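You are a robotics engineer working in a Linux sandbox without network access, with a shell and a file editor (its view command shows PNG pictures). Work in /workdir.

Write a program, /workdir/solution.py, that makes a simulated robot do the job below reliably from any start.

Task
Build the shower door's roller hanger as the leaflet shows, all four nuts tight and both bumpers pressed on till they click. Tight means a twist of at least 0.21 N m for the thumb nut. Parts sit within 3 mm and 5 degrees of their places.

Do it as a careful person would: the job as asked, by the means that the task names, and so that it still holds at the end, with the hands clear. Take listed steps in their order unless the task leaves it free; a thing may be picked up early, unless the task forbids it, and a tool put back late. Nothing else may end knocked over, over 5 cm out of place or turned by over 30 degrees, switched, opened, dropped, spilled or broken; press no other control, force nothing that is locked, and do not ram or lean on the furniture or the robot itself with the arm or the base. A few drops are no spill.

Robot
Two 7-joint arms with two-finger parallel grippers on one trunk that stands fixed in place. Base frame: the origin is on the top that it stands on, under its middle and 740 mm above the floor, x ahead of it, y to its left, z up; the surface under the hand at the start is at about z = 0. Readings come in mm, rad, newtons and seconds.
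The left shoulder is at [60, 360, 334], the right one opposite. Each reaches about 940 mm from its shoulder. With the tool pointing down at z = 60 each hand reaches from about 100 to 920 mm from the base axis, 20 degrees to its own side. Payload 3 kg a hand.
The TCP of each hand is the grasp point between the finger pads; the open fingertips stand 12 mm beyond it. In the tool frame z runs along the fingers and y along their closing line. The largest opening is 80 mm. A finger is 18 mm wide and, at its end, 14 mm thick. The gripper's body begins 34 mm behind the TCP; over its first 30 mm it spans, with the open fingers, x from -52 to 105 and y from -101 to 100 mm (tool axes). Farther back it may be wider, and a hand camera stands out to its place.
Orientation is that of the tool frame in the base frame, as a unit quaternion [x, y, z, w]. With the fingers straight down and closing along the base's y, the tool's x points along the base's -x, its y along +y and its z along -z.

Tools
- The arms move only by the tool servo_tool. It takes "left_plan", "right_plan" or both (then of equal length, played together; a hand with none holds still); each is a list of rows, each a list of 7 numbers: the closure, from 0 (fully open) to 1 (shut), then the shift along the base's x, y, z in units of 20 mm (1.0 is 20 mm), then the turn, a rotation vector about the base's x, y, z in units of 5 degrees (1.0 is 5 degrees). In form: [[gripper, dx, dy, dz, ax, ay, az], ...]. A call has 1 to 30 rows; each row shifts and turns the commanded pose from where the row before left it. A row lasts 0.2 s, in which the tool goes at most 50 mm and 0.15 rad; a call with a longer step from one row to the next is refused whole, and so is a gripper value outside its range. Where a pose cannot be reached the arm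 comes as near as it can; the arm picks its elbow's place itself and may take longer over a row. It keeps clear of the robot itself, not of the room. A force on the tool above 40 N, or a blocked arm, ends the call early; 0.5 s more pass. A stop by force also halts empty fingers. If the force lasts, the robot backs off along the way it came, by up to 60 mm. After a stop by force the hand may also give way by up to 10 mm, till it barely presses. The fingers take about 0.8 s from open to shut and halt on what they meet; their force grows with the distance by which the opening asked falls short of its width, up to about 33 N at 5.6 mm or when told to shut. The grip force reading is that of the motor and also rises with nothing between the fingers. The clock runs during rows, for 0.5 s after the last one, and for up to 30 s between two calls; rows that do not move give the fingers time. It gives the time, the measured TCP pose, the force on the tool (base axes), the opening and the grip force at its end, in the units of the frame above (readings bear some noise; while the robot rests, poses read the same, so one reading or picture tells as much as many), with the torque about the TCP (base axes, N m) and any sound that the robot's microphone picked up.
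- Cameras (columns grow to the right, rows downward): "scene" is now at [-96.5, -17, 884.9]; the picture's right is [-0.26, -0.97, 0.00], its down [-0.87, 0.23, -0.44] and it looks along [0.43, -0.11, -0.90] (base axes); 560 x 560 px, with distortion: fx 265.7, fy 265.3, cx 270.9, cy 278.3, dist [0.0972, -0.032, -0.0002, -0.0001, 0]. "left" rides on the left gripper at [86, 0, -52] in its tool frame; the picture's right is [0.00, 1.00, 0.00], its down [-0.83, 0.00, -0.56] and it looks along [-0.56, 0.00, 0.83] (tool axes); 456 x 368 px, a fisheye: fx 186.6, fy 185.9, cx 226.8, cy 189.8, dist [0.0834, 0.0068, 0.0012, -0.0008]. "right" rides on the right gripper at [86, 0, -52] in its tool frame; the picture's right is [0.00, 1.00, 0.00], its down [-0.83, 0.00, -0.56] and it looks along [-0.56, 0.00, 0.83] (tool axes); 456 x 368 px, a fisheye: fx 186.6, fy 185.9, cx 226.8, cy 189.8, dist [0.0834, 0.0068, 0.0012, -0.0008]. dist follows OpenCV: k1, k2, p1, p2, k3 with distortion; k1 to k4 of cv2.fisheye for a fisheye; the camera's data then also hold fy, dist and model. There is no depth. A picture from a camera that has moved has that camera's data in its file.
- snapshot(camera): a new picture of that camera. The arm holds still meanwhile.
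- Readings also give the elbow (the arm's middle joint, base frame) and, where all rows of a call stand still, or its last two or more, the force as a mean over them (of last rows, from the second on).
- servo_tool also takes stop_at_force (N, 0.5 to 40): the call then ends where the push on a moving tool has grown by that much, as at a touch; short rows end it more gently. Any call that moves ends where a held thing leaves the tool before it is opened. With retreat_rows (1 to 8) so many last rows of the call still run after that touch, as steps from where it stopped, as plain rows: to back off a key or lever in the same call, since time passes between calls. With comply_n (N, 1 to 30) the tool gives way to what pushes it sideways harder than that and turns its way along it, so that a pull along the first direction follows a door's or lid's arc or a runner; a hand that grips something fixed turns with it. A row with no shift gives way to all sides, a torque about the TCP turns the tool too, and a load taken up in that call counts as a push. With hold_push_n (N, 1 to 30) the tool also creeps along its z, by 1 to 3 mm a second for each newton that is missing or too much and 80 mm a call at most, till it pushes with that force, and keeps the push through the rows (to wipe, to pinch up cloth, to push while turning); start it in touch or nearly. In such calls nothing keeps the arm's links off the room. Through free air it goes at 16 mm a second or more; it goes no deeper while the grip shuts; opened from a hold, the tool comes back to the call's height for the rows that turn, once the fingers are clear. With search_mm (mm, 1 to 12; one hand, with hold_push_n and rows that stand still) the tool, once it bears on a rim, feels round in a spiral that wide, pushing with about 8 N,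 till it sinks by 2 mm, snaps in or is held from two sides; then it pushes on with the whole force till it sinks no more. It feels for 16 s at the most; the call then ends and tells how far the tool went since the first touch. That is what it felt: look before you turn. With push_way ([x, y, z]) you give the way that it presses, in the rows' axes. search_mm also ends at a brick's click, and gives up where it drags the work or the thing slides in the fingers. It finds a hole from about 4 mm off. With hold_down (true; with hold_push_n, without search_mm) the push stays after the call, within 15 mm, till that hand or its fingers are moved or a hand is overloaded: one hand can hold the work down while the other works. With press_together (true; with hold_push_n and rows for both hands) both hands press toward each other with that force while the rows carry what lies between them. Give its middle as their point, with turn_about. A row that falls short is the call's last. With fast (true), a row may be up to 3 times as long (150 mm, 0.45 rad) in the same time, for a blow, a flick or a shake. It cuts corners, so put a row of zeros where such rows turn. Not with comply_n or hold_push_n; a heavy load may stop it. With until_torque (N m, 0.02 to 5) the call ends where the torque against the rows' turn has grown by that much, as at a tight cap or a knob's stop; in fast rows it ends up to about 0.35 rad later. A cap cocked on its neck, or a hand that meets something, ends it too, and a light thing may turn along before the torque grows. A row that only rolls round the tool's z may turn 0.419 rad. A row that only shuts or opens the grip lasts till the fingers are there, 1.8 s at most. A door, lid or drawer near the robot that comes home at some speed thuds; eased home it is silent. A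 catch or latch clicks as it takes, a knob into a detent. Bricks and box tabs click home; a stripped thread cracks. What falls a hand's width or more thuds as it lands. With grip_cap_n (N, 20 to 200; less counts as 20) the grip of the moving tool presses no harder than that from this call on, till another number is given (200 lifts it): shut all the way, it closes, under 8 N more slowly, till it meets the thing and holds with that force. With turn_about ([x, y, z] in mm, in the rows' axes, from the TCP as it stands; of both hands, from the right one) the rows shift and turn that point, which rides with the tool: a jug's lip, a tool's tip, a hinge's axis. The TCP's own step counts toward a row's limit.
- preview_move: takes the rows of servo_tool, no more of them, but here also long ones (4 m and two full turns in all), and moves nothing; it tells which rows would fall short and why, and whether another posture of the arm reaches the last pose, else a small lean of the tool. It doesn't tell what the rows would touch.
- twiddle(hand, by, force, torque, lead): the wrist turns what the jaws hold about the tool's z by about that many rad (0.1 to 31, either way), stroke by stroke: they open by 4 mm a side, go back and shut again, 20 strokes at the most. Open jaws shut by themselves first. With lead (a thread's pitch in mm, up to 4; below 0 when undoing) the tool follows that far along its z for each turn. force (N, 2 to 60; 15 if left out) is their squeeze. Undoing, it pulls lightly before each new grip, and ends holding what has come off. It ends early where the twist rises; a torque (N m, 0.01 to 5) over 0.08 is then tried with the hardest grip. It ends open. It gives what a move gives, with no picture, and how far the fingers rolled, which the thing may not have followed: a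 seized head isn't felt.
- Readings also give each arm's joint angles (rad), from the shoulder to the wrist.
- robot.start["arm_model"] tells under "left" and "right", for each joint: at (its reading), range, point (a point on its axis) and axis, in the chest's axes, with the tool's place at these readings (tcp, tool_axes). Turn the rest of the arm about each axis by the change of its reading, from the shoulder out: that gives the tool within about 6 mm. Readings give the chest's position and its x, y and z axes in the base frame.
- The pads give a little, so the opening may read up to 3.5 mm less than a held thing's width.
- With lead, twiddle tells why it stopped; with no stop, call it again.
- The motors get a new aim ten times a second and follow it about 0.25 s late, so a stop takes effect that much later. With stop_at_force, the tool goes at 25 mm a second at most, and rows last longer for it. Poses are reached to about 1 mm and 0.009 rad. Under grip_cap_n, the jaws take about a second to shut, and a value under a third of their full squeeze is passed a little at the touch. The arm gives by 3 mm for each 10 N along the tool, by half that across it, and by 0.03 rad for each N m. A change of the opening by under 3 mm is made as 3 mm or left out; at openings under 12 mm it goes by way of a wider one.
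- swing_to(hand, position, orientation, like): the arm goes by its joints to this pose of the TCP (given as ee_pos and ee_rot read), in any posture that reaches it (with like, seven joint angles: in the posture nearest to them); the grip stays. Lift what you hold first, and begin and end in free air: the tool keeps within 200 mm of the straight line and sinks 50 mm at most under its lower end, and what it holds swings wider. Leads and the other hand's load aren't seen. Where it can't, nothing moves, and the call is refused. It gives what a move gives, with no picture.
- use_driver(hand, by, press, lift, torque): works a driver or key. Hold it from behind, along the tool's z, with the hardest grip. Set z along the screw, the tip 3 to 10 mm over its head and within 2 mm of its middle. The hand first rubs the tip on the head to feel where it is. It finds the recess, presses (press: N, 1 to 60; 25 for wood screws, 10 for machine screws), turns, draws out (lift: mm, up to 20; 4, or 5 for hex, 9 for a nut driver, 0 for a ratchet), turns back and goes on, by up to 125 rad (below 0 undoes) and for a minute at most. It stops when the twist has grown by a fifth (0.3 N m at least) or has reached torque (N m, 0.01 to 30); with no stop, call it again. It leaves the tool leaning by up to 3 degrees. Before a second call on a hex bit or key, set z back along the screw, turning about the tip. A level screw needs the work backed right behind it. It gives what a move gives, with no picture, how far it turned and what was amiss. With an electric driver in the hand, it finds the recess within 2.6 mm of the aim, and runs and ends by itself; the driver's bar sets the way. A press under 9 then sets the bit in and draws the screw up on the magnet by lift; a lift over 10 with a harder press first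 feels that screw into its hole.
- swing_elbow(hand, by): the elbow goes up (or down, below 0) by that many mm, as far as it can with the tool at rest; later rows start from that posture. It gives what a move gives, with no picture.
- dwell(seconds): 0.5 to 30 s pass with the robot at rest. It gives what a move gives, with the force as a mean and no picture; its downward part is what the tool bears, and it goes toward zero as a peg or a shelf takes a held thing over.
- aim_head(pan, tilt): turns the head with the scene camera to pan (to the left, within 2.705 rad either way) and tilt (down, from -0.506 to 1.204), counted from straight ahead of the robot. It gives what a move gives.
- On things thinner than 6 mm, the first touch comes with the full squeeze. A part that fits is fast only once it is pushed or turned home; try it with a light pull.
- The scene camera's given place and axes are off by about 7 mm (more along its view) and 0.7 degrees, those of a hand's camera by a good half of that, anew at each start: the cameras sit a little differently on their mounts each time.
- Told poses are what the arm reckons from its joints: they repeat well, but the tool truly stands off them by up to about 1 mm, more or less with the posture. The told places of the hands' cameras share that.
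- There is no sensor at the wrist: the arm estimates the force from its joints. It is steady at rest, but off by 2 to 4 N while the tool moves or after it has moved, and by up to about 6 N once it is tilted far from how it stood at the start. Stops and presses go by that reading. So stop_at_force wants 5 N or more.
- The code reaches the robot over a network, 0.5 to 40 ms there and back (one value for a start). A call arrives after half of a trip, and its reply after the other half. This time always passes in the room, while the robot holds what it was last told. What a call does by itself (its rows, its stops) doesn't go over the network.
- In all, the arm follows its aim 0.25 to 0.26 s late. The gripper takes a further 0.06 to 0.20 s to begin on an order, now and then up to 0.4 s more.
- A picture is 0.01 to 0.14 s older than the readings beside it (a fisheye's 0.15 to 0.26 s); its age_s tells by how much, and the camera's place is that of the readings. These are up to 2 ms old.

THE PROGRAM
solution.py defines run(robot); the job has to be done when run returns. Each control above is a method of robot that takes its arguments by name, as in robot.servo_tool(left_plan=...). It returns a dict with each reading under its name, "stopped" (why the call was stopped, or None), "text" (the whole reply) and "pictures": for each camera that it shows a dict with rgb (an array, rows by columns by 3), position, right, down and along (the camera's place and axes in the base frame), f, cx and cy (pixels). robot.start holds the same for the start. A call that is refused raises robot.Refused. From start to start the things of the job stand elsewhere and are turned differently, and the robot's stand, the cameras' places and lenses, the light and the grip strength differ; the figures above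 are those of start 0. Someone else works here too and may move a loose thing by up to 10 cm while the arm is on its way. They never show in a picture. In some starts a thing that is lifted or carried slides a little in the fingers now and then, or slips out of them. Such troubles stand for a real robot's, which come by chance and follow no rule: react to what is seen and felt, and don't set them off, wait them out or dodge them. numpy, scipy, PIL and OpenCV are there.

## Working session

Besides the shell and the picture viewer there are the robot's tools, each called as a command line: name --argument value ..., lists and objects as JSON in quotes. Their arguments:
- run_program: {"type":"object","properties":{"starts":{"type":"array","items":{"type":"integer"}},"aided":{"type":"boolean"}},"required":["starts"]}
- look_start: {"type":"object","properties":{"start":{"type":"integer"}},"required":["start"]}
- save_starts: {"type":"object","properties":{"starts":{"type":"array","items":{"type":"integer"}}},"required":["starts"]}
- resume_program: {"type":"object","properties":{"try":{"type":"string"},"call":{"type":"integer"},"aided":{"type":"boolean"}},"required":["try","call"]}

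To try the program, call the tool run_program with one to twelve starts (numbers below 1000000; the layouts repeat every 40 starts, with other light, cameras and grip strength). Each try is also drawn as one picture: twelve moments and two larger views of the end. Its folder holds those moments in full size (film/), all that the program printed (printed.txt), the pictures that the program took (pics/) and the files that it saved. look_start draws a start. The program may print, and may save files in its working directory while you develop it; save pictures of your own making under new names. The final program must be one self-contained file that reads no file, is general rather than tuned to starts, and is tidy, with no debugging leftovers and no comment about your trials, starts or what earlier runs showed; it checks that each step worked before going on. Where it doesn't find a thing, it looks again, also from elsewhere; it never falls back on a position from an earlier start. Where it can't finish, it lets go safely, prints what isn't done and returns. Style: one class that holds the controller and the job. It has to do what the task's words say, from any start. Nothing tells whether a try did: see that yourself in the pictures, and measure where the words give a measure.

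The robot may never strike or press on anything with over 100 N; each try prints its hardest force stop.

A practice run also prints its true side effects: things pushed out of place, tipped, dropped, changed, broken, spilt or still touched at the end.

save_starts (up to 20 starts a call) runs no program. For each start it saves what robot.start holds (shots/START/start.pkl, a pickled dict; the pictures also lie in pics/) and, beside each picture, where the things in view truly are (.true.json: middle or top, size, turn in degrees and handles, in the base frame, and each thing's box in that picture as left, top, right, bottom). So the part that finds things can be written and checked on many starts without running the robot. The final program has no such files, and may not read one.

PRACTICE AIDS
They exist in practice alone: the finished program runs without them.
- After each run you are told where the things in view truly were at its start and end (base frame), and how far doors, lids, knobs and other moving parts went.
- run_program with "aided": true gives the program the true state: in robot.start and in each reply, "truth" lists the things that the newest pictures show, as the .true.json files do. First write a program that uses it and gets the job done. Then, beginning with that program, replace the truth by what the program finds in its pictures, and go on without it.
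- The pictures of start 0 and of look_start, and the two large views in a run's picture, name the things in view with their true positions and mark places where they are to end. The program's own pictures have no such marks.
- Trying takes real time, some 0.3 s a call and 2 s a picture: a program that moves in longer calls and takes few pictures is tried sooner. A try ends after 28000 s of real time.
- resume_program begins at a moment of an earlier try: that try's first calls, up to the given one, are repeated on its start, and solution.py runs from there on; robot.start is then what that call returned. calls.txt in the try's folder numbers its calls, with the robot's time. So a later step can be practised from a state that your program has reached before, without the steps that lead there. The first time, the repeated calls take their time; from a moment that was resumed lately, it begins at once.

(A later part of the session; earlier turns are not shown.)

```bash
cd /workdir && cat src/c0_plan.py src/d0_look.py
```

```text
    # ------------------------------------------------------------------ choosing poses and ways

    def easy_yaw(self, hand, places):
        """The yaw at which the wrist is in the middle of its range."""
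        return self.bearing(hand, places) - self.sense(hand) * self.arm[hand].range[6].mean()

    def poses_at(self, hand, place, yaws, leans):
        """All these yaws with all these leans, the wrist wound as little as can be."""
        yaws, leans = (grid.ravel() for grid in np.meshgrid(yaws, leans))
        easy = self.easy_yaw(hand, place)
        return np.c_[np.tile(place, (len(yaws), 1)), easy + wrap(yaws - easy), leans]

    def on_plate(self, point):
        return self.plate[:3] + turned(self.plate[3]) @ point

    def seated(self, seat):
        """The part as it is to sit."""
        return SimpleNamespace(kind=seat.kind, place=self.on_plate(seat.middle), axes=turned(self.plate[3] + TAU / 4))

    def plate_prism(self):
        return prism(self.plate, self.plate[3], np.array(PLATE.half) - PLATE.corner, PLATE.corner, PLATE.top)

    def obstacles(self, around=None):
        """All that stands on the table, but for this part and what it lies on or goes over."""
        studs = [prism(self.on_plate([x, side * y, 0]), 0, (0, 0), 4, top)
                 for x, y, top in (AXLE_STUD, CLAMP_STUD, PIN) for side in (1, -1)]
        parts = [prism_of(thing) for thing in self.things + [self.seated(seat) for seat in self.done]]
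        prisms = np.array([self.plate_prism(), *studs, *parts, *self.stands])
        return prisms if around is None else prisms[prism_distance(around.place * [1, 1, 0], prisms) > 0]

    def costs(self, hand, moves, opening, prisms, daring=0.0):
        """How awkward each move (a list of poses) is; infinite where it would touch something or is out of reach.
        Daring lets it come that much nearer to the robot, which then has the last word."""
        gaps = self.clearance(hand, moves.reshape(-1, 5), opening, prisms)
        slack, robot, room, things = (gap.reshape(len(moves), -1).min(1)
                                      for gap in (gaps.slack, gaps.robot, gaps.room, gaps.things))
        cost = (np.maximum(0.4 - slack, 0) * 8 + np.maximum(45 - robot, 0) / 12 + np.maximum(10 - robot, 0) / 3
                + np.maximum(40 - room, 0) / 15 + np.maximum(12 - things, 0) / 4 + 0.6 * self.parked(hand)
                + 0.2 * np.abs(moves[:, 0, 3] - self.easy_yaw(hand, moves[:, 0])))
        return np.where((slack > 0.04) & (robot > -daring) & (room > 8) & (things > 1.5), cost, np.inf)

    def options(self, hand, moves, opening, prisms, extra=0.0, daring=0.0):
        """The moves that can be made. Those like one that was tried for this step before cost more."""
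        costs = self.costs(hand, moves, opening, prisms, daring) + extra
        for pose in self.visited[hand]:
            costs += 1.5 * np.all(np.abs(moves[:, -1] - pose) < [20, 20, 20, 0.4, 0.15], 1)
        return [SimpleNamespace(hand=hand, stops=stops, opening=opening, cost=cost)
                for stops, cost in zip(moves, costs) if np.isfinite(cost)]

    def routes(self, hand, goal, opening):
        """Ways from the present pose to the goal that keep clear of things, the shortest first."""
        start = self.pose(hand)
        ways = [[raised(start, height), raised(goal, height), goal] for height in (TRAVEL_Z, 170, 280)]
        if np.linalg.norm(goal[:2] - start[:2]) < 30 and np.abs(goal[3:] - start[3:]).max() < 0.3:
            ways.insert(0, [goal])
        bearings = self.bearing(hand, [start, goal])
        for height in (130, 280, 400):
            for radius in (430, 310, 540):
                ring = [np.array([*(self.shoulder(hand) + radius * heading(bearing))[:2], height, end[3], end[4] / 2])
                        for bearing, end in zip(bearings, (start, goal))]
                ways.append([raised(start, min(height, 280)), *ring, raised(goal, min(height, 280)), goal])
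            for y in (0, 150, -150):
                hub = np.array([260, y, height, goal[3], goal[4]])
                ways.append([raised(start, min(height, 280)), hub, raised(goal, min(height, 280)), goal])
        prisms = self.obstacles()
        for stops in ways:
            gaps = self.clearance(hand, np.vstack([start, self.path(hand, stops, 40, 0.25)]), opening, prisms)
            limits = ((gaps.slack, 0.05, 0.03), (gaps.robot, 0, 3), (gaps.leaflet, 20, 3), (gaps.wall, 20, 3),
                      (gaps.things, 8, 3))
            if all(gap.min() >= min(limit, gap[0] - allowance, gap[-1] - allowance) for gap, limit, allowance in limits):
                yield stops

    def objection(self, hand, stops):
        """What the robot itself has against following these stops from where it is, or None."""
        for coarse in (1.0, 1.4, 2.0, 3.0):
            poses = self.path(hand, stops, 60 * coarse, 0.4 * coarse)
            if len(poses) <= 30:
                break
        try:
            text = self.robot.preview_move(**{hand + "_plan": self.rows_through(hand, poses)})["text"]
        except self.robot.Refused as refusal:
            return str(refusal)
        return text if "fall short" in text else None

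    def arrived(self, hand, goal):
        error = self.pose(hand) - goal
        return np.linalg.norm(error[:3]) < 6 and np.abs(wrap(error[3:])).max() < 0.06

    def move(self, hand, *stops, **options):
        """A move through free air."""
        if self.glide(hand, *stops, **options)["stopped"]:
            self.knocks += 1
            raise Mishap(f"the {hand} arm was stopped on its way")
        return self.arrived(hand, stops[-1])

    def travel(self, hand, stops, opening):
        """Goes to the first of the stops, if the arm can get there and on through the others."""
        self.park(OTHER[hand])
        for _, route in zip(range(4), self.routes(hand, stops[0], opening)):
            objection = self.objection(hand, [*route, *stops[1:]])
            if objection is None:
                if not self.held:
                    self.set_opening(hand, opening)
                return self.move(hand, *route, step=25.0 if self.held else 45.0)
            if "no clear posture" in objection:
                break
        return False

    def approach(self, options):
        """Goes to the start of the best option that an arm can follow, and returns that option."""
        options = sorted(options, key=lambda option: option.cost)
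        for hand in dict.fromkeys(option.hand for option in options):
            for fresh_posture in (False, True):
                if fresh_posture and not self.untwist(hand):
                    break
                for option in [option for option in options if option.hand == hand][:10]:
                    self.visited[hand].append(option.stops[-1])
                    if self.travel(hand, option.stops, option.opening):
                        return option
        return None

    def untwist(self, hand):
        """The elbow drifts aside over many moves: brings it back on top if it has, and tells whether it had."""
        if np.abs(self.joints(hand)[[2, 4]]).max() < 0.35 and self.parked(hand):
            return False
        self.park(hand, limit=0.35)
        return True

    def choose_park_poses(self):
        """For each arm a pose out of the other's way: out to its side, or high up if the wall is there."""
        for hand in HANDS:
            side = np.sign(self.shoulder(hand)[1])
            for bearing, radius, height in ((90, 480, 300), (65, 480, 300), (0, 300, 620), (-30, 300, 620), (-60, 300, 620)):
                pose = np.r_[(self.shoulder(hand) + radius * heading(side * bearing * DEG))[:2], height, side * bearing * DEG, 0]
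                if self.clearance(hand, pose[None], 80).room[0] > 60:
                    break
            centres, radii = self.arm_spheres(hand, self.posture(hand, pose[None])[0])
            self.park_poses[hand] = pose
            self.parked_spheres[hand] = np.vstack([np.c_[centres[0], radii], np.r_[pose[:3] + 90 * UP, 115]])

    def parked(self, hand):
        return np.linalg.norm(self.pose(hand)[:3] - self.park_poses[hand][:3]) < 30

    def park(self, hand, limit=1.0):
        goal = self.park_poses[hand]
        if not self.parked(hand):
            route = next((route for route in self.routes(hand, goal, self.opening(hand))
                          if self.objection(hand, route) is None), None)
            self.move(hand, *(route or [shifted(self.pose(hand), UP * max(0, 320 - self.pose(hand)[2]))]))
        if not self.parked(hand) or np.abs(self.joints(hand)[[2, 4]]).max() > limit:
            self.call("swing_to", hand=hand, position=goal[:3].tolist(), like=self.posture(hand, goal[None])[0][0].tolist(),
                      orientation=Rotation.from_matrix(tool_axes(goal)).as_quat().tolist())

    # ------------------------------------------------------------------ looking

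    def view_of(self, camera, picture):
        blockers = [np.zeros((0, 4))]
        if camera in HANDS:
            spheres = hand_spheres(self.opening(camera))[:-6]
            blockers.append(np.c_[self.pose(camera)[:3] + spheres[:, :3] @ self.axes(camera).T, spheres[:, 3] + 2])
        view = remounted(make_view(picture, np.vstack(blockers)), self.camera_error[camera])
        view.camera, view.table = camera, self.table_colour.get(camera)
        return view

    def look(self, camera):
        self.call("dwell", seconds=0.5)
        return self.view_of(camera, self.robot.snapshot(camera=camera)["pictures"][camera])

    def look_from(self, hand, place):
        """A view straight down from this place of the hand's camera, or None if the hand cannot get there."""
        poses = self.poses_at(hand, place, np.arange(24) * 15 * DEG, [20 * DEG])
        poses = shifted(poses, -tool_axes(poses) @ CAMERA_AT)
        opening = self.opening(hand) if self.held else 80
        options = self.options(hand, poses[:, None], opening, self.obstacles(), 0.3 * np.abs(poses[:, 3] - self.pose(hand)[3]))
        return self.look(hand) if options and self.approach(sorted(options, key=lambda option: option.cost)[:4]) else None

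    def spot_plate(self, view):
        """Finds the dark plate roughly, anywhere in the view."""
        points, colours = top_view(view, (300, 0), 600, 4, PLATE.top)
        dark = np.clip((view.table[0] - colours[..., 0]) / 0.35 - 1.3, -1, 1) * in_sight(view, points)
        boxes = [(0, 0, 56, 120, 0.5), (70, 0, 12, 120, -0.125), (-70, 0, 12, 120, -0.125),
                 (0, 134, 56, 12, -0.125), (0, -134, 56, 12, -0.125)]
        score, (x, y, yaw) = best_pattern(points, dark, boxes, np.arange(-90, 90, 3) * DEG)
        if score > 0.7:
            self.plate = np.array([x, y, 0, yaw])
        return score > 0.7

    def spot_leaflet(self, view, trust=1.0):
        """Finds the lower edge of the pale leaflet beyond the plate, and keeps the best of all sightings."""
        points, colours = top_view(view, self.on_plate([220, 0, 0]), 400, 4, LEAFLET.foot)
        pale = np.clip((view.table[1] - colours[..., 1]) / 0.06 - 1, -1, 1) * in_sight(view, points)
        pale[(points - self.plate[:3]) @ heading(self.plate[3]) < 60] = 0
        boxes = [(12, 0, 12, 210, 0.3), (40, 0, 40, 210, 0.2), (-12, 0, 12, 210, -0.3),
                 (25, 230, 25, 15, -0.1), (25, -230, 25, 15, -0.1)]
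        score, leaflet = best_pattern(points, pale, boxes, self.plate[3] + np.arange(-15, 16, 1.5) * DEG)
        if trust * score > self.leaflet_score and (score > 0.6 or self.leaflet is None):
            self.leaflet, self.leaflet_score = leaflet, trust * score

    def get_bearings(self):
        """Finds the plate and the leaflet with the head's camera."""
        picture = self.robot.start["pictures"]["scene"]
        for pan in (0.0, 0.5, -0.5, 0.0, None):
            view = self.view_of("scene", picture)
            view.table = np.median(top_view(view, (280, 0), 200, 4, 0)[1], (0, 1))
            if self.spot_plate(view):
                return self.spot_leaflet(view, trust=0.7)
            if pan is None:
                raise Mishap("the hanger plate is not to be seen")
            for hand in HANDS:
                self.move(hand, shifted(self.pose(hand), [0, np.sign(self.shoulder(hand)[1]) * 60, 30]))
            self.call("aim_head", pan=pan, tilt=1.1)
            picture = self.robot.snapshot(camera="scene")["pictures"]["scene"]

    def calibrate(self, hand):
        """Works out how the hand's camera really sits, from the plate's outline seen with the wrist turned three ways."""
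        for height in (110, 140):
            views, side = [], np.sign(self.shoulder(hand)[1])
            for y, turn in ((70, 1.8), (0, 0.5), (-70, -0.8)):
                place = self.on_plate([0, side * y, height])
                poses = self.poses_at(hand, place, np.arange(24) * 15 * DEG, [0])
                wish = np.abs(poses[:, 3] - self.easy_yaw(hand, place) - side * turn)
                if self.approach(self.options(hand, poses[:, None], 80, self.obstacles(), 6 * wish)):
                    views.append(self.look(hand))
            if len(views) < 2:
                continue
            border = self.plate[:3] + rim((96, 160), 40, 6)[0] @ turned(self.plate[3]).T
            self.table_colour[hand] = views[0].table = np.median(
                np.vstack([sample(view.colour, project(view, border))[in_sight(view, border)] for view in views]), 0)
            self.spot_plate(views[0])
            plate, self.camera_error[hand] = fit_plate(views, self.plate, np.zeros(7), (20, 12, 6, 3, 2), calibrate=True)
            if plate is not None:
                self.plate = plate
                return
        raise Mishap(f"the {hand} hand's camera does not make out the plate")

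    def measure_plate(self, view):
        """Measures the plate anew, since it is loose; tells whether it was near where it was thought to be."""
        hiding = [spheres_of(self.seated(seat)) for seat in self.done] + ([spheres_of(self.carried())] if self.held else [])
        view = SimpleNamespace(**{**vars(view), "blockers": np.vstack([view.blockers, *hiding])})
        for reaches in ((4, 2), (18, 10, 5, 3, 2)):
            plate, _ = fit_plate([view], self.plate, self.camera_error[view.camera], reaches)
            if plate is not None:
                self.plate = plate
                return True
        return False

    def find_plate_again(self, hand):
        for offset in ([0, 0, 300], [-80, 80, 330], [-80, -80, 330]):
            view = self.look_from(hand, self.on_plate(offset))
            if view and self.spot_plate(view) and self.measure_plate(view):
                return
        raise Mishap("the hanger plate is not to be seen")

    def ways_to_lie(self, kind):
        """How such a part may lie: its axes, the yaws to try and the height of what it lies on (None: table or plate)."""
        half_turn = np.arange(0, 360 if kind.one_way else 180, 15) * DEG
        if kind.length:
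            ways = [(np.eye(3), np.arange(-3, 4) * DEG)]
        else:
            ways = [(np.eye(3), [0.0])] + [(UPSIDE_DOWN, [0.0])] * kind.one_way + [(kind.on_side, half_turn)] * (kind.height > 5)
        usual = [(*ways[-1 if kind is BUMPER else 0], kind.store)]
        return usual + [(*way, None) for way in ways] * (kind.name in self.astray)

    def parts_in(self, view, kind, centre, reach):
        """The loose parts of this kind that the view shows round this centre."""
        found = []
        taken = [prism_of(self.seated(seat)) for seat in self.done]
        for axes, yaws, floor in self.ways_to_lie(kind):
            height = half_height(kind, axes)
            for x, y, yaw in blobs(view, kind, centre, reach, (floor or 0) + 1.5 * height):
                on_plate = prism_distance(np.array([x, y, 0]), self.plate_prism())[0] < 0
                place = np.array([x, y, height + (PLATE.top * on_plate if floor is None else floor)])
                border = place * [1, 1, 0] + (rim((90, 36), 20, 6)[0] @ turned(yaw).T if kind.length else circle(kind.radius + 14)[0])
                clear = bare(colours_at(view, border)) | (prism_distance(border, self.plate_prism())[:, 0] < 3)
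                if (np.linalg.norm(place[:2] - centre[:2]) > reach or not in_sight(view, place[None])[0]
                        or on_plate and floor is not None or clear.mean() < (0.0 if floor else 0.55)
                        or self.room_distance(place) < 0 or prism_distance(place, self.robot_prisms()[0]).min() < 5):
                    continue
                thing = home_in(view, kind, place, turned(yaw) @ axes, LEVEL, 8 if len(yaws) == 1 else 6, UP, yaws)
                if self.credible(view, thing) and prism_distance(thing.place * [1, 1, 0], taken).min(initial=99) > 6:
                    found.append(thing)
        return found

    @staticmethod
    def credible(view, thing):
        """Whether the colour and the hole bear out what the edges suggest; notes which end of a bumper is the open one."""
        kind = thing.kind
        depth, facing = hole_depth(view, thing)
        thing.distance = np.linalg.norm(thing.place - view.place)
        thing.sure_of_ends = 0.0
        if kind.blind and abs(facing) > 0.3:
            thing.sure_of_ends = abs(facing) * 150 / thing.distance
            if (depth > 0.4) == (facing > 0):
                thing.axes = thing.axes @ UPSIDE_DOWN
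        holed = depth > 0.3 or abs(facing) < 0.5 or kind not in (NUT, ROLLER, BAR)
        whole = in_sight(view, thing.place + kind.points @ thing.axes.T).mean() > 0.8
        return (thing.score > (0.3 if kind is BUSH else 0.44 if kind is WASHER else 0.37) and holed and whole
                and tinted(colours_at(view, skin(thing)), kind).mean() > (0.3 if kind is BUSH else 0.7))

    def update_map(self, view):
        """Brings the list of loose parts up to date with all that this view shows."""
        centre, reach = (view.place + self.pose(view.camera)[:3]) / 2, min(1.2 * view.place[2] + 60, 330)
        fresh = []
        for kind in KINDS:
            if sum(seat.kind is kind for seat in self.done) + bool(self.held and self.held.kind is kind) < kind.count:
                fresh += self.parts_in(view, kind, centre, reach)
        kept = []
        for thing in sorted(fresh, key=lambda thing: -thing.score - 0.01 * thing.kind.radius):
            if not any(self.overlap(thing, other) for other in kept):
                kept.append(thing)
        for old in self.things:
            new = next((thing for thing in kept if self.overlap(thing, old)), None)
            if new is None:
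                patch = skin(old)
                gone = in_sight(view, patch).all() and np.linalg.norm((old.place - centre)[:2]) < reach
                if not (gone and bare(colours_at(view, patch)).mean() > 0.6 > tinted(colours_at(view, patch), old.kind).mean()):
                    kept.append(old)
            elif new.distance > 1.3 * old.distance and np.linalg.norm((new.place - old.place)[:2]) < 6:
                old.axes, old.sure_of_ends = self.surer_ends(old, new)
                kept = [thing for thing in kept if thing is not new] + [old]
            else:
                new.axes, new.sure_of_ends = self.surer_ends(new, old)
        self.things = kept
        spots = np.round(top_view(view, np.round(view.place / 40) * 40, 200, 40, 0)[0].reshape(-1, 3))
        patches = spots[:, None] + np.vstack([circle(15)[0], circle(40)[0]])
        self.bare_spots |= set(map(tuple, spots[(bare(colours_at(view, patches)) & in_sight(view, patches)).mean(1) > 0.9]))

    @staticmethod
    def overlap(one, other):
        return min(prism_distance(a.place * [1, 1, 0], prism_of(b))[0] for a, b in ((one, other), (other, one))) < 4

    @staticmethod
    def surer_ends(thing, other):
        """The part's axes, turned end for end if another sighting of it knows better which end is which."""
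        agreement = thing.axes[:, 2] @ other.axes[:, 2]
        if other.kind is not thing.kind or other.sure_of_ends <= thing.sure_of_ends or abs(agreement) < 0.8:
            return thing.axes, thing.sure_of_ends
        return thing.axes if agreement > 0 else thing.axes @ UPSIDE_DOWN, other.sure_of_ends

    def loose(self, kind):
        return [thing for thing in self.things if thing.kind is kind]

    def all_found(self):
        return all(len(self.loose(kind)) + sum(seat.kind is kind for seat in self.done) >= kind.count for kind in KINDS)

    def survey(self, hand, centre, enough, height=260, own_side=False):
        """Looks down from one place after another, outward from the centre, till enough has been found."""
        x, y = np.mgrid[-160:700:40, -720:721:40]
        unseen = np.c_[x.ravel(), y.ravel(), np.zeros(x.size)]
        unseen = unseen[(self.room_distance(unseen) > 0) & (prism_distance(unseen, self.robot_prisms()[0]).min(1) > 0)]
        if own_side:
            unseen = unseen[unseen[:, 1] * np.sign(self.shoulder(hand)[1]) > -60]
        places = unseen[(unseen[:, 0] % 80 == 0) & (unseen[:, 1] % 80 == 0)] + UP * height
        places = places[(self.room_distance(places) > 60) & (prism_distance(places, self.robot_prisms()[0]).min(1) > 70)]
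        while not enough() and len(places):
            worth = np.exp(-(np.linalg.norm(unseen[:, :2] - centre[:2], axis=1) / 350) ** 2) + 0.02
            gains = (np.linalg.norm(places[:, None, :2] - unseen[:, :2], axis=-1) < 0.75 * height) @ worth
            if gains.max() < (2.0 if own_side else 0.2):
                break
            place, places = places[gains.argmax()], np.delete(places, gains.argmax(), 0)
            view = self.look_from(hand, place)
            if view:
                self.spot_leaflet(view)
                self.update_map(view)
                near = np.linalg.norm(unseen[:, :2] - view.place[:2], axis=1) < 0.9 * height
                unseen = unseen[~(near & in_sight(view, unseen[:, None] + circle(25)[0]).all(1))]

    def note_stands(self):
        """The peg block under the washers and the rest under the strips."""
        for parts, half, top in ((self.loose(WASHER), (55, 20), 10), (self.loose(GASKET) + self.loose(BAR), (60, 30), 12)):
            if len(parts) == 2:
                x, y, _ = parts[0].place - parts[1].place
                self.stands.append(prism((parts[0].place + parts[1].place) / 2, np.arctan2(y, x), half, 0, top))
```

```bash
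cd /workdir && cat src/e0_handle.py
```

```text
    # ------------------------------------------------------------------ taking and moving parts

    def carried(self):
        """The held part in the base frame."""
        hand = self.held.hand
        return SimpleNamespace(kind=self.held.kind, place=self.pose(hand)[:3] + self.axes(hand) @ self.held.place,
                               axes=self.axes(hand) @ self.held.axes)

    def grip_poses(self, hand, thing, yaws, leans, back=0.0):
        """Poses that take the part between the pads; back: so much nearer to the fingertips."""
        kind = thing.kind
        flange = kind is BUSH and upright(thing)
        past_flange = 8 * thing.axes[:, 2] * (kind is BUSH and not standing(thing))
        poses = self.poses_at(hand, thing.place + past_flange, yaws, leans)
        bottom = thing.place[2] - half_height(kind, thing.axes)
        height = np.where(poses[:, 4] == 0, kind.grip, 0.6 * kind.height) if standing(thing) else kind.radius
        poses[:, 2] = bottom + np.maximum(height, lowest_tcp(poses[:, 4]) + 3.5 * flange - 1.1 * (kind.length > 0 and bottom > 10))
        return shifted(poses, back * np.sign(poses[:, 4:]) * np.c_[np.cos(poses[:, 3]), np.sin(poses[:, 3]), 0 * poses[:, 3]])

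    def grips(self, hands, thing, leans, straits=False):
        """Ways to grip the part. In straits: more yaws, a narrower opening and grips with the very fingertips."""
        round_top = standing(thing) and not thing.kind.length
        yaws = np.arange(0, 360, 7.5 if straits else 15) * DEG if round_top else yaw_of(thing) + np.array([0, TAU / 2])
        opening = (thing.kind.width if upright(thing) else 2 * thing.kind.radius) + (8 if straits else 16)
        options = []
        for hand in hands:
            for back in (0.0, 4.0, 8.0) if straits else (0.0,):
                poses = self.grip_poses(hand, thing, yaws, leans, back)
                extra = 0.2 * np.abs(poses[:, 3] - self.pose(hand)[3]) + 0.3 * back + self.lean_cost(thing, poses)
                options += self.options(hand, np.stack([backed(poses, LOOK_BACK), poses], 1), opening,
                                        self.obstacles(around=thing), extra, daring=8.0 * straits)
        return options

    @staticmethod
    def lean_cost(thing, poses):
        """Upright parts are best taken from above, others with a lean that leaves room to tip them over."""
        if upright(thing):
            return 2 * np.abs(poses[:, 4])
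        toward_top = -tool_axes(poses)[:, 0:3, 1] @ np.cross(thing.axes[:, 2], UP)
        down, up = poses[:, 4] - LEAN_RANGE[0], LEAN_RANGE[1] - poses[:, 4]
        room = np.where(toward_top > 0, down, up) if thing.kind.one_way and not standing(thing) else np.maximum(down, up)
        return np.where(room > 68 * DEG, 0, 20) + 3 * (TAU / 4 - room)

    def seat_options(self, hand, seat, held_place=None, held_axes=UPSIDE_DOWN):
        """Ways to bring a part that is held like this over its seat and down."""
        kind, goal = seat.kind, self.seated(seat)
        held_place = np.array([0, 0, kind.grip - kind.height / 2]) if held_place is None else held_place
        yaws = yaw_of(goal) + np.array([0, TAU / 2]) if kind.length else np.arange(24) * 15 * DEG
        bore = held_axes[:, 2] * -np.sign(held_axes[2, 2])
        poses = self.poses_at(hand, goal.place, yaws, [np.arctan2(bore[0], -bore[2])])
        poses = shifted(poses, -tool_axes(poses) @ held_place)
        moves = np.stack([shifted(poses, UP * (TRAVEL_Z - poses[:, 2:3])), poses], 1)
        hides_end = np.maximum(np.sin(poses[:, 3] - self.plate[3]) * np.sign(seat.middle[1]) - 0.3, 0)
        return self.options(hand, moves, kind.width + 10, self.obstacles(around=goal),
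                            5 * hides_end + 0.2 * np.abs(poses[:, 3] - self.pose(hand)[3]))

    def hands_for(self, seat):
        """The hands that reach the seat; for a nut, with room to turn it."""
        room = {hand: len(self.seat_options(hand, seat)) for hand in HANDS}
        return [hand for hand in HANDS if room[hand] >= max(1, min(max(room.values()), 12 if seat.kind is NUT else 1))]

    def plans_to_take(self, things, hands):
        """Lists of grips, from the handiest on: straight from above by one of these hands, leaning, in straits."""
        leans = np.array([-32, -25, -12, 0, 15, 30, 42, 50]) * DEG
        for choice, leans, straits in ((hands, [0.0], False), (HANDS, leans, False), (HANDS, np.r_[leans, 55 * DEG], True)):
            yield [SimpleNamespace(**vars(option), thing=thing) for thing in things if upright(thing) or len(leans) > 1
                   for option in self.grips(choice, thing, leans, straits)]

    def find(self, kind):
        """The loose parts of this kind; searches the table if none is known."""
        for height in (230, 290, 190):
            centre = self.plate[:3] if self.last_seen is None else self.last_seen
            for hand in sorted(HANDS, key=self.parked):
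                self.survey(hand, centre, lambda: self.loose(kind), height)
            if self.loose(kind):
                return self.loose(kind)
            self.astray.add(kind.name)
        raise Mishap(f"no {kind.name} is to be seen")

    def pick(self, kind, hands):
        """Grips a part of this kind, after a close look at it, and lifts it."""
        for _ in range(6):
            things = self.find(kind)
            option = next(filter(None, map(self.approach, self.plans_to_take(things, hands))), None)
            if option is None:
                raise Mishap(f"no {kind.name} can be reached")
            hand, old = option.hand, option.thing
            self.last_seen = old.place
            self.things = [thing for thing in self.things if thing is not old]
            self.update_map(self.look(hand))
            thing = min(self.loose(kind), key=lambda thing: np.linalg.norm(thing.place - old.place), default=None)
            if thing is None or np.linalg.norm(thing.place - old.place) > 8 or upright(thing) != upright(old):
                self.astray.add(kind.name)
                continue
            thing.axes, thing.sure_of_ends = self.surer_ends(thing, old)
            turn = 0.0 if standing(thing) and not kind.length else wrap(yaw_of(thing) - yaw_of(old), TAU / 2)
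            if abs(turn) > 0.25 or kind.one_way and thing.axes[:, 2] @ old.axes[:, 2] < 0:
                continue
            self.seize(hand, thing, option.stops[1] + np.r_[thing.place - old.place, turn, 0])
            self.check_hold(self.look(hand), "gripped")
            return self.lift(hand)
        raise Mishap(f"the {kind.name} is not where it was seen")

    def settle(self, hand, goal):
        """Brings the tool to the goal as closely as the arm can."""
        for _ in range(3):
            error = self.pose(hand) - goal
            if np.linalg.norm(error[:2]) < 0.3 and abs(error[2]) < 0.6 and np.abs(error[3:]).max() < 0.006:
                break
            self.move(hand, goal, still=1)

    def seize(self, hand, thing, pose):
        kind = thing.kind
        self.move(hand, backed(pose, 28), step=20)
        self.settle(hand, backed(pose, 28))
        self.glide(hand, pose, step=4, stop_at_force=8)
        if np.linalg.norm(self.pose(hand)[:3] - pose[:3]) > 3:
            raise Mishap(f"the fingers do not get down round the {kind.name}")
        self.grip(hand, 0)
        self.things = [other for other in self.things if other is not thing]
        if not -5 < self.opening(hand) - kind.width < (8 if kind is BUSH and not upright(thing) else 2):
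            self.astray.add(kind.name)
            raise Mishap(f"the fingers did not close on the {kind.name}")
        place = (thing.place - self.pose(hand)[:3]) @ self.axes(hand) * [1, 0, 1]
        bore = thing.axes[:, 2] @ self.axes(hand) * [1, 0, 1]
        axes = tipped(np.arctan2(bore[0], bore[2]))
        self.held = SimpleNamespace(kind=kind, hand=hand, place=place, axes=axes, width=self.opening(hand), doubtful=False)

    def lift(self, hand):
        clear = shifted(self.pose(hand), 14 * UP)
        self.move(hand, clear, raised(clear, TRAVEL_Z), step=20)

    def check_hold(self, view, when):
        """Measures how the part sits between the fingers, in case it has slid."""
        return True

    def free_spots(self, hand):
        """Bare places on the table with room round them, the handiest first."""
        spots = np.array(list(self.bare_spots))
        room = np.minimum.reduce([prism_distance(spots, self.obstacles()).min(1) - self.held.kind.length / 2,
                                  prism_distance(spots, self.robot_prisms()[0]).min(1) - 70, self.room_distance(spots) - 50])
        reach = np.max([np.linalg.norm(spots[:, :2] - self.shoulder(either)[:2], axis=1) for either in HANDS], 0)
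        costs = np.maximum(90 - room, 0) + np.maximum(reach - 560, 0) / 3 + np.linalg.norm(spots - self.pose(hand)[:3], axis=1) / 20
        return spots[room > 30][np.argsort(costs[room > 30])]

    def resting_options(self, spot):
        """Ways to set the held part down here: upright if the wrist can tip it so far, else on its side or other end."""
        held, options = self.held, []
        level = np.arctan2(held.axes[0, 2], -held.axes[2, 2])
        for quarter in range(4):
            rank = quarter % 2 if not held.kind.one_way else (0, 1, 2, 1)[quarter]
            ideal = wrap(level + quarter * TAU / 4)
            leans = np.unique(np.clip(ideal + np.array([-10, 0, 10]) * DEG, *LEAN_RANGE))
            leans = leans[np.abs(leans - ideal) < (8 if held.kind.length else 23) * DEG]
            if len(leans) and not (rank and held.kind.length):
                poses = self.poses_at(held.hand, spot, np.arange(12) * 30 * DEG, leans)
                axes = tool_axes(poses)
                poses = shifted(poses, UP * half_height(held.kind, axes @ held.axes)[:, None] - axes @ held.place)
                poses[:, 2] = np.maximum(poses[:, 2], lowest_tcp(poses[:, 4]))
                extra = 30 * rank + 8 * np.abs(poses[:, 4] - ideal) + 0.2 * np.abs(poses[:, 3] - self.pose(held.hand)[3])
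                options += self.options(held.hand, np.stack([shifted(poses, 45 * UP), poses], 1), held.width + 16,
                                        self.obstacles(), extra)
        return options

    def set_down(self):
        """Puts the held part on a free spot where it is easy to take again."""
        hand, kind = self.held.hand, self.held.kind
        for _ in range(4):
            options = [SimpleNamespace(**{**vars(option), "cost": option.cost + 0.2 * rank}, spot=spot)
                       for rank, spot in enumerate(self.free_spots(hand)[:8]) for option in self.resting_options(spot)]
            option = self.approach(options)
            if option is None:
                break
            view = self.look(hand)
            self.check_hold(view, "relay")
            view.blockers = np.vstack([view.blockers, spheres_of(self.carried())])
            self.update_map(view)
            if prism_distance(option.spot, self.obstacles()).min() < 25 + kind.length / 2:
                continue
            self.move(hand, shifted(option.stops[1], 14 * UP), step=20)
            self.glide(hand, option.stops[1], step=3, stop_at_force=6)
            thing = self.carried()
            self.release(16)
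            self.move(hand, backed(self.pose(hand), LOOK_BACK), step=15)
            self.astray.add(kind.name)
            self.last_seen = thing.place
            self.update_map(self.look(hand))
            return
        raise Mishap(f"there is no free spot for the {kind.name}")

    def release(self, wider):
        held, self.held = self.held, None
        self.grip(held.hand, held.width + wider)

    def take(self, seat):
        """Gets a part for this seat into a hand, upright; first sets it down elsewhere, or tips it over, if need be."""
        hands = self.hands_for(seat)
        if not hands:
            raise Mishap(f"no hand reaches the seat of the {seat.name}")
        for _ in range(6):
            if not self.held:
                self.pick(seat.kind, hands)
            bore = self.held.axes[2, 2]
            level = (-bore if seat.kind.one_way else abs(bore)) > np.cos(3 * DEG)
            if level and self.held.hand in hands and not self.held.doubtful:
                return
            self.set_down()
        raise Mishap(f"the {seat.kind.name} cannot be taken upright")
```

```bash
cd /workdir && cat src/f0_job.py src/y0_run.py src/z_debug.py; cat tmp/views.py tmp/ed.py
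```

```text
    # ------------------------------------------------------------------ the job

    def over_seat(self, seat, pose):
        """The pose, corrected so that the held part is just where it is to sit."""
        goal = self.seated(seat)
        pose = np.array(pose)
        if seat.kind.length:
            pose[3] += wrap(yaw_of(goal) - pose[3], TAU / 2)
        pose[:3] = goal.place - tool_axes(pose) @ self.held.place
        return pose

    def hover(self, seat):
        """Brings the held part over its seat and measures both; returns the pose in which the part will sit."""
        hand = self.held.hand
        for _ in range(3):
            options = self.seat_options(hand, seat, self.held.place, self.held.axes)
            option = self.approach(options)
            if option is None:
                raise Mishap(f"the {hand} hand does not reach the seat of the {seat.name}")
            view = self.look(hand)
            self.check_hold(view, "hover")
            if not self.measure_plate(view):
                self.find_plate_again(hand)
                continue
            pose = self.over_seat(seat, option.stops[1])
            if np.linalg.norm(pose[:2] - option.stops[1][:2]) < 8:
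                return pose
        raise Mishap("the hanger plate is not where it was seen")

    def lower(self, seat, pose):
        """Lowers the held part over its stud, feeling round a little if it lands on the stud's end."""
        hand = self.held.hand
        entered = {"nut": seat.on_end - 2.2, "bumper": seat.on_end - 0.8}.get(seat.kind.name, 11)
        for along, across in PROBES:
            aim = shifted(pose, turned(pose[3]) @ [along, across, 0])
            self.glide(hand, shifted(aim, UP * (seat.on_end + 4)), step=15)
            self.settle(hand, shifted(aim, UP * (seat.on_end + 4)))
            self.glide(hand, shifted(aim, -1.5 * UP), step=3, stop_at_force=6)
            self.note("lower", seat.name, along, across, self.pose(hand)[2] - pose[2], seat.on_end)
            if self.pose(hand)[2] - pose[2] < entered:
                return aim
        self.held.doubtful = True
        raise Mishap(f"the {seat.name} does not go on")

    def push(self, hand, pose, force):
        """Pushes down toward this pose till the force has grown by so much; tells whether something clicked."""
        reply = self.glide(hand, shifted(pose, -force / 2.5 * UP), step=1.5, stop_at_force=force)
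        self.note("push", force, self.pose(hand)[2] - pose[2], reply.get("heard"))
        return any(sound in reply["text"] for sound in ("snap", "click"))

    def press_home(self, hand, seat, pose):
        """Presses the bumper on in the grip and then, if it has not clicked, with the shut fingertips on its top."""
        if self.push(hand, pose, 25):
            return
        on_top = np.r_[pose[:2], self.seated(seat).place[2] + BUMPER.height / 2 + 12, pose[3:]]
        self.grip(hand, BUMPER.width + 10)
        self.move(hand, shifted(on_top, UP * (seat.on_end + 6)), step=15)
        self.grip(hand, 0)
        if not self.push(hand, on_top, 34) and self.pose(hand)[2] - on_top[2] > 2:
            raise Mishap(f"the {seat.name} did not click")

    def turning_range(self, hand, pose, seat):
        """The widest span of yaws, round this pose's, through which the hand can turn over the seat."""
        steps = np.arange(-26, 27)
        poses = np.tile(pose, (len(steps), 1))
        poses[:, 3] += 0.2 * steps
        gaps = self.clearance(hand, poses, NUT.width + 8, self.obstacles(around=self.seated(seat)))
        blocked = steps[(gaps.slack < 0.12) | (gaps.robot < 6) | (gaps.room < 10) | (gaps.things < 1)]
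        low, high = blocked[blocked < 0].max(initial=-27) + 1, blocked[blocked > 0].min(initial=27) - 1
        return pose[3] + 0.2 * low, pose[3] + 0.2 * high

    def roll(self, hand, pose):
        """Turns the tool about its own axis to this pose, and returns how far it turned."""
        start = self.pose(hand)
        count = max(1, int(np.ceil(abs(pose[3] - start[3]) / 0.4)))
        self.play(hand, self.rows_through(hand, np.linspace(start, pose, count + 1)[1:]))
        return abs(self.pose(hand)[3] - start[3])

    def screw_down(self, hand, seat, pose):
        """Turns the nut clockwise in long strokes, following its thread, till it stands the twist that makes it tight."""
        low, high = self.turning_range(hand, pose, seat)
        start, turn = self.pose(hand)[2], 0.0
        due = max(start - pose[2], 0) / PITCH * TAU + 4

        def at(yaw, turn):
            return np.r_[pose[:2], max(start - turn * PITCH / TAU, pose[2]), yaw, pose[4]]

        for _ in range(60):
            stroke = np.clip(due - turn, 2, None).clip(0, max(self.pose(hand)[3] - low, 0))
            turn += self.roll(hand, at(self.pose(hand)[3] - stroke, turn + stroke))
            self.note("stroke", stroke, turn, due, self.pose(hand)[:3] - pose[:3], self.reading[hand + "_wrist_force"])
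            self.grip(hand, NUT.width + 8)
            if turn > due - 0.2:
                self.roll(hand, at(np.clip(self.pose(hand)[3], min(low + 1.2, high), max(high - 0.5, low + 0.6)), turn))
                reply = self.call("twiddle", hand=hand, by=0.6, force=60, torque=TIGHT, lead=PITCH)
                self.note("twiddle", reply["stopped"], reply.get("fingers rolled"), reply.get("strokes"))
                self.set_opening(hand, self.opening(hand))
                if "torque asked" in (reply["stopped"] or ""):
                    return
                if turn > due + 20:
                    break
            self.roll(hand, at(min(high, low + max(due - turn, 2)), turn))
            self.grip(hand, 0)
        raise Mishap(f"the {seat.name} does not tighten")

    def height_on_stud(self, seat, view):
        """How far above its seat the view shows the part on its stud, or None if it shows no such part there."""
        self.measure_plate(view)
        part = self.seated(seat)
        offsets = np.mgrid[-0.8:0.9:0.8, -0.8:0.9:0.8, -1:seat.on_end + 1:0.5].reshape(3, -1).T
        scores = edge_match(view, seat.kind, part.place + offsets, part.axes) - 0.002 * offsets[:, 2]
        part.place = part.place + offsets[scores.argmax()]
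        tint = tinted(colours_at(view, skin(part)), seat.kind).mean()
        self.note("on stud", seat.name, scores.max(), offsets[scores.argmax()], tint)
        return offsets[scores.argmax(), 2] if scores.max() > 0.28 and tint > 0.4 else None

    def find_on_stud(self, seat):
        """After a mishap the part may be on its stud already. If so: a hand, the pose at the seat and the height."""
        for _ in range(2):
            option = self.approach([option for hand in self.hands_for(seat) for option in self.seat_options(hand, seat)])
            if option is None:
                break
            view = self.look(option.hand)
            if not self.measure_plate(view):
                self.find_plate_again(option.hand)
                continue
            height = self.height_on_stud(seat, view)
            if height is not None:
                pose = np.r_[self.seated(seat).place[:2], option.stops[1][2:]]
                return option.hand, pose, height
        return None

    def fasten(self, seat, pose):
        """Takes the held part, which is on its stud, all the way home and lets go of it."""
        hand, self.held = self.held.hand, None
        if seat.kind is NUT:
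            self.screw_down(hand, seat, pose)
        elif seat.kind is BUMPER:
            self.press_home(hand, seat, pose)
        elif self.pose(hand)[2] - pose[2] > 1.5:
            self.push(hand, pose, 10)
        if 3 < self.opening(hand) < seat.kind.width + 5:
            self.grip(hand, seat.kind.width + 9)
        self.move(hand, shifted(self.pose(hand), UP * (TRAVEL_Z - self.pose(hand)[2])), step=20)
        height = self.height_on_stud(seat, self.look(hand))
        if height is None or height > 3:
            raise Mishap(f"the {seat.name} is not seen in its seat")

    def mount(self, seat):
        found = self.find_on_stud(seat) if self.begun is seat and not self.held else None
        self.begun = seat
        if found:
            hand, pose, height = found
            if height < 2.5 and seat.kind is not NUT:
                return
            part = self.seated(seat)
            part.place = part.place + UP * height
            self.seize(hand, part, shifted(pose, UP * height))
        else:
            self.take(seat)
            pose = self.lower(seat, self.hover(seat))
        self.fasten(seat, pose)

    def recover(self):
        """After a mishap: opens the fingers that carry nothing, lifts the hands clear and looks where it happened."""
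        for hand in HANDS:
            if not (self.held and self.held.hand == hand) and self.opening(hand) < 60:
                self.grip(hand, self.opening(hand) + 10)
            if self.pose(hand)[2] < TRAVEL_Z - 5:
                self.lift(hand)
        if self.last_seen is not None and not self.held:
            view = self.look_from(min(HANDS, key=self.parked), np.r_[self.last_seen[:2], 220])
            if view:
                self.update_map(view)

    def persist(self, step, *arguments):
        """Tries a step, and again after each mishap as long as that seems safe."""
        for hand in HANDS:
            self.visited[hand].clear()
        for attempt in range(10):
            try:
                if attempt:
                    self.recover()
                return step(*arguments)
            except (Mishap, self.robot.Refused) as mishap:
                print(f"Trouble: {mishap}.")
                if self.knocks > 4:
                    break
        raise Mishap("a step failed again and again")

    def withdraw(self):
        """Puts down what a hand still holds and takes both hands out of the way."""
        if self.held:
            hand = self.held.hand
            try:
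                self.set_down()
            except Mishap:
                if self.held:
                    self.glide(hand, self.pose(hand) * [1, 1, 0, 1, 1], step=5, stop_at_force=6)
                    self.release(12)
        self.last_seen = None
        self.recover()
        for hand in HANDS:
            self.park(hand)

    def build(self):
        try:
            for hand in HANDS:
                self.move(hand, raised(self.pose(hand), LEAFLET.top + 70))
            self.get_bearings()
            self.choose_park_poses()
            for hand in HANDS:
                self.persist(self.calibrate, hand)
                self.persist(self.survey, hand, self.plate[:3], self.all_found, 260, True)
            self.note_stands()
            for seat in SEATS:
                self.persist(self.mount, seat)
                self.done.append(seat)
                self.last_seen = None
            print("The roller hanger is built.")
        except (Mishap, self.robot.Refused) as mishap:
            print(f"Giving up: {mishap}. Not done: " + ", ".join(seat.name for seat in SEATS[len(self.done):]) + ".")
        if self.park_poses:
            try:
                self.withdraw()
            except (Mishap, self.robot.Refused) as mishap:
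                print(f"The hands are not out of the way: {mishap}.")

    def note(self, *words):
        pass


def run(robot):
    HangerBuilder(robot).build()


import pickle,time,traceback,sys
np.set_printoptions(suppress=True,linewidth=200,precision=2)
NAMES={'axle bush':'bush','door roller':'roller','thick washer':'washer','thumb nut':'nut','pane sleeve':'sleeve','end bumper':'bumper','gasket strip':'gasket','clamp bar':'clamp bar'}
CAP=1750
class Spy:
    def __init__(s,robot,log): s.r=robot; s.start=robot.start; s.Refused=robot.Refused; s.log=log; s.n=0; s.prev=0; s.last=None; s.t=0
    def __getattr__(s,name):
        def f(**k):
            s.n+=1
            if s.t>CAP: raise TimeoutError('cap')
            try: r=getattr(s.r,name)(**k)
            except s.Refused as e: s.log('REFUSED',name,str(e)[:200]); raise
            s.t=r.get('t',s.t)
            if name=='preview_move':
                s.prev+=1
                if 'fall short' in r['text']: s.log('  preview',list(k)[0][:5],r['text'][:170].replace('\n',' '))
            elif name=='snapshot': s.last=r
            else:
                if name=='swing_to': s.log('swing',k['hand'])
                if r.get('stopped') and not('until_torque' in k or 'stop_at_force' in k and 'as was asked' in r['stopped']): s.log('STOPPED',name,r['stopped'][:200],'t',r['t'],r['left_ee_pos'],r['right_ee_pos'])
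                if 'heard' in r['text']: s.log('SOUND',[l for l in r['text'].split('\n') if 'heard' in l])
            return r
        return f
class Debug(HangerBuilder):
    def __init__(s,robot):
        s.f=open('log.txt','w'); s.k=0; super().__init__(Spy(robot,s.note))
    def note(s,*w):
        print('%.0f #%d'%(s.reading['t'],s.robot.n),*[round(float(x),2) if isinstance(x,(float,np.floating)) else x for x in w],file=s.f,flush=True)
    def look(s,c):
        v=super().look(c); r=s.robot.last; s.k+=1; who=sys._getframe(1).f_code.co_name; v.k=s.k; v.truth=r.get('truth') or []
        flat=lambda t:None if t is None else {k:(x.name if k=='kind' else x) for k,x in vars(t).items()}
        pickle.dump(dict(pictures={c:r['pictures'][c]},truth=v.truth,reading={k:x for k,x in s.reading.items() if k.startswith(c) or k=='t'},err=s.camera_error[c],table=v.table,plate=s.plate,leaflet=s.leaflet,held=flat(s.held),done=len(s.done),who=who,astray=set(s.astray),stands=s.stands,things=[flat(t) for t in s.things]),open('v%03d_%s.pkl'%(s.k,who),'wb'))
        if s.held and v.truth:
            C=s.carried(); T=[t for t in v.truth if NAMES.get(t['name'])==C.kind.name]
            if T: t=min(T,key=lambda t:np.linalg.norm(t['centre']-C.place)); s.note('  v%d'%s.k,who,'in hand: truth-belief (tool)',(t['centre']-C.place)@s.axes(c),'tilt',t['tilt'])
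        return v
    def update_map(s,v):
        t0=time.process_time(); super().update_map(v)
        s.note('  v%d map'%v.k,v.place.round(),' '.join('%s%d'%(k.name[:3],len(s.loose(k))) for k in KINDS),'cpu',time.process_time()-t0)
    def calibrate(s,h): super().calibrate(h); s.note('cal',h,s.camera_error[h],s.plate)
    def seize(s,h,t,p):
        s.note('seize',h,t.kind.name,t.place,'axis',t.axes[:,2],'score',getattr(t,'score',0),'yaw/lean',p[3:]/DEG); super().seize(h,t,p); s.note('  width',s.held.width,s.held.place)
    def set_down(s): s.note('set_down'); super().set_down()
    def mount(s,seat):
        s.note('=====',seat.name)
        try: super().mount(seat)
        except Mishap as e: s.note('MISHAP',e); raise
def run(robot):
    b=Debug(robot)
    try: b.build()
    except TimeoutError: print('CAP at',SEATS[len(b.done)].name)
    except Exception: print(traceback.format_exc()[-600:]); b.note(traceback.format_exc())
    print('t',b.reading['t'],'calls',b.robot.n,'previews',b.robot.prev,'looks',b.k,'cpu',round(time.process_time()))
import sys,pickle,glob,os,time; sys.path.insert(0,'/workdir/tmp')
os.system('cd /workdir; cat src/[a-y]*.py > tmp/mod.py')
from mod import *
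np.set_printoptions(suppress=True,linewidth=170,precision=2)
NAMES={'axle bush':'bush','door roller':'roller','thick washer':'washer','thumb nut':'nut','pane sleeve':'sleeve','end bumper':'bumper','gasket strip':'gasket','clamp bar':'clamp bar'}
KIND={k.name:k for k in KINDS}
def state(f):
    """builder in the state of this saved view, and the view"""
    d=pickle.load(open(f,'rb')); (c,p),=d['pictures'].items(); n=int(f.split('start')[-1].split('/')[0])%40
    b=HangerBuilder(SimpleNamespace(start=pickle.load(open(f'/workdir/shots/{n}/start.pkl','rb'))))
    b.reading.update(d['reading']); b.camera_error[c]=d['err']; b.table_colour[c]=d['table']; b.plate=d['plate']; b.leaflet=d['leaflet']
    un=lambda t:None if t is None else SimpleNamespace(**{**t,'kind':KIND[t['kind']]})
    b.held=un(d['held']); b.things=[un(t) for t in d['things']]; b.done=SEATS[:d['done']]; b.astray=set(d['astray']); b.stands=d.get('stands',[])
    v=b.view_of(c,p); v.rgb=p['rgb']; v.truth=d['truth']; v.t=d['reading']['t']; v.who=d['who']
    return b,v
def crop(v,centre,things=(),half=60,scale=3,text=''):
    u=project(v,np.array(centre,float)); im=np.ascontiguousarray(v.rgb)
    M=np.array([[scale,0,scale*(half-u[0])],[0,scale,scale*(half-u[1])]]); im=cv2.warpAffine(im,M,(2*half*scale,)*2,flags=cv2.INTER_CUBIC)
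    for t,col in zip(things,[(255,0,0),(0,255,0),(0,128,255),(255,255,0)]*9):
        P,_,F=contour(t.kind,t.place[None],t.axes,v.place)
        for p in project(v,P[0][F[0]]): cv2.circle(im,tuple(int(round(x)) for x in M@np.r_[p,1]),1,col,-1)
    cv2.putText(im,text,(3,14),0,0.45,(255,255,0),1); return im
def sheet(ims,out,cols=5):
    from PIL import Image
    ims=list(ims)+[0*ims[0]]*(-len(ims)%cols); Image.fromarray(np.vstack([np.hstack(ims[i:i+cols]) for i in range(0,len(ims),cols)])).save(out)
import glob
def rep(old,new,count=1):
    fs=[f for f in sorted(glob.glob('/workdir/src/*.py')) if old in open(f).read()]
    assert len(fs)==1,(len(fs),old[:80]); s=open(fs[0]).read(); assert count==0 or s.count(old)==count,(s.count(old),old[:80])
    open(fs[0],'w').write(s.replace(old,new))
def func(name,new):
    """replace a whole def (method or function), with its decorator"""
    import re
    hit=[]
    for f in sorted(glob.glob('/workdir/src/[a-y]*.py')):
        s=open(f).read(); m=re.search(r'^(( *)@staticmethod\n)?( *)def '+name+r'\(',s,re.M)
        if m: hit.append((f,s,m))
    assert len(hit)==1,(name,len(hit)); f,s,m=hit[0]; ind=len(m.group(3))
    lines=s[m.end():].split('\n'); n=1
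    while n<len(lines) and (not lines[n].strip() or len(lines[n])-len(lines[n].lstrip())>ind): n+=1
    while not lines[n-1].strip(): n-=1
    rest='\n'.join(lines[n:])
    open(f,'w').write(s[:m.start()]+(new.strip('\n')+'\n'+rest if new.strip() else rest.lstrip('\n')))
```

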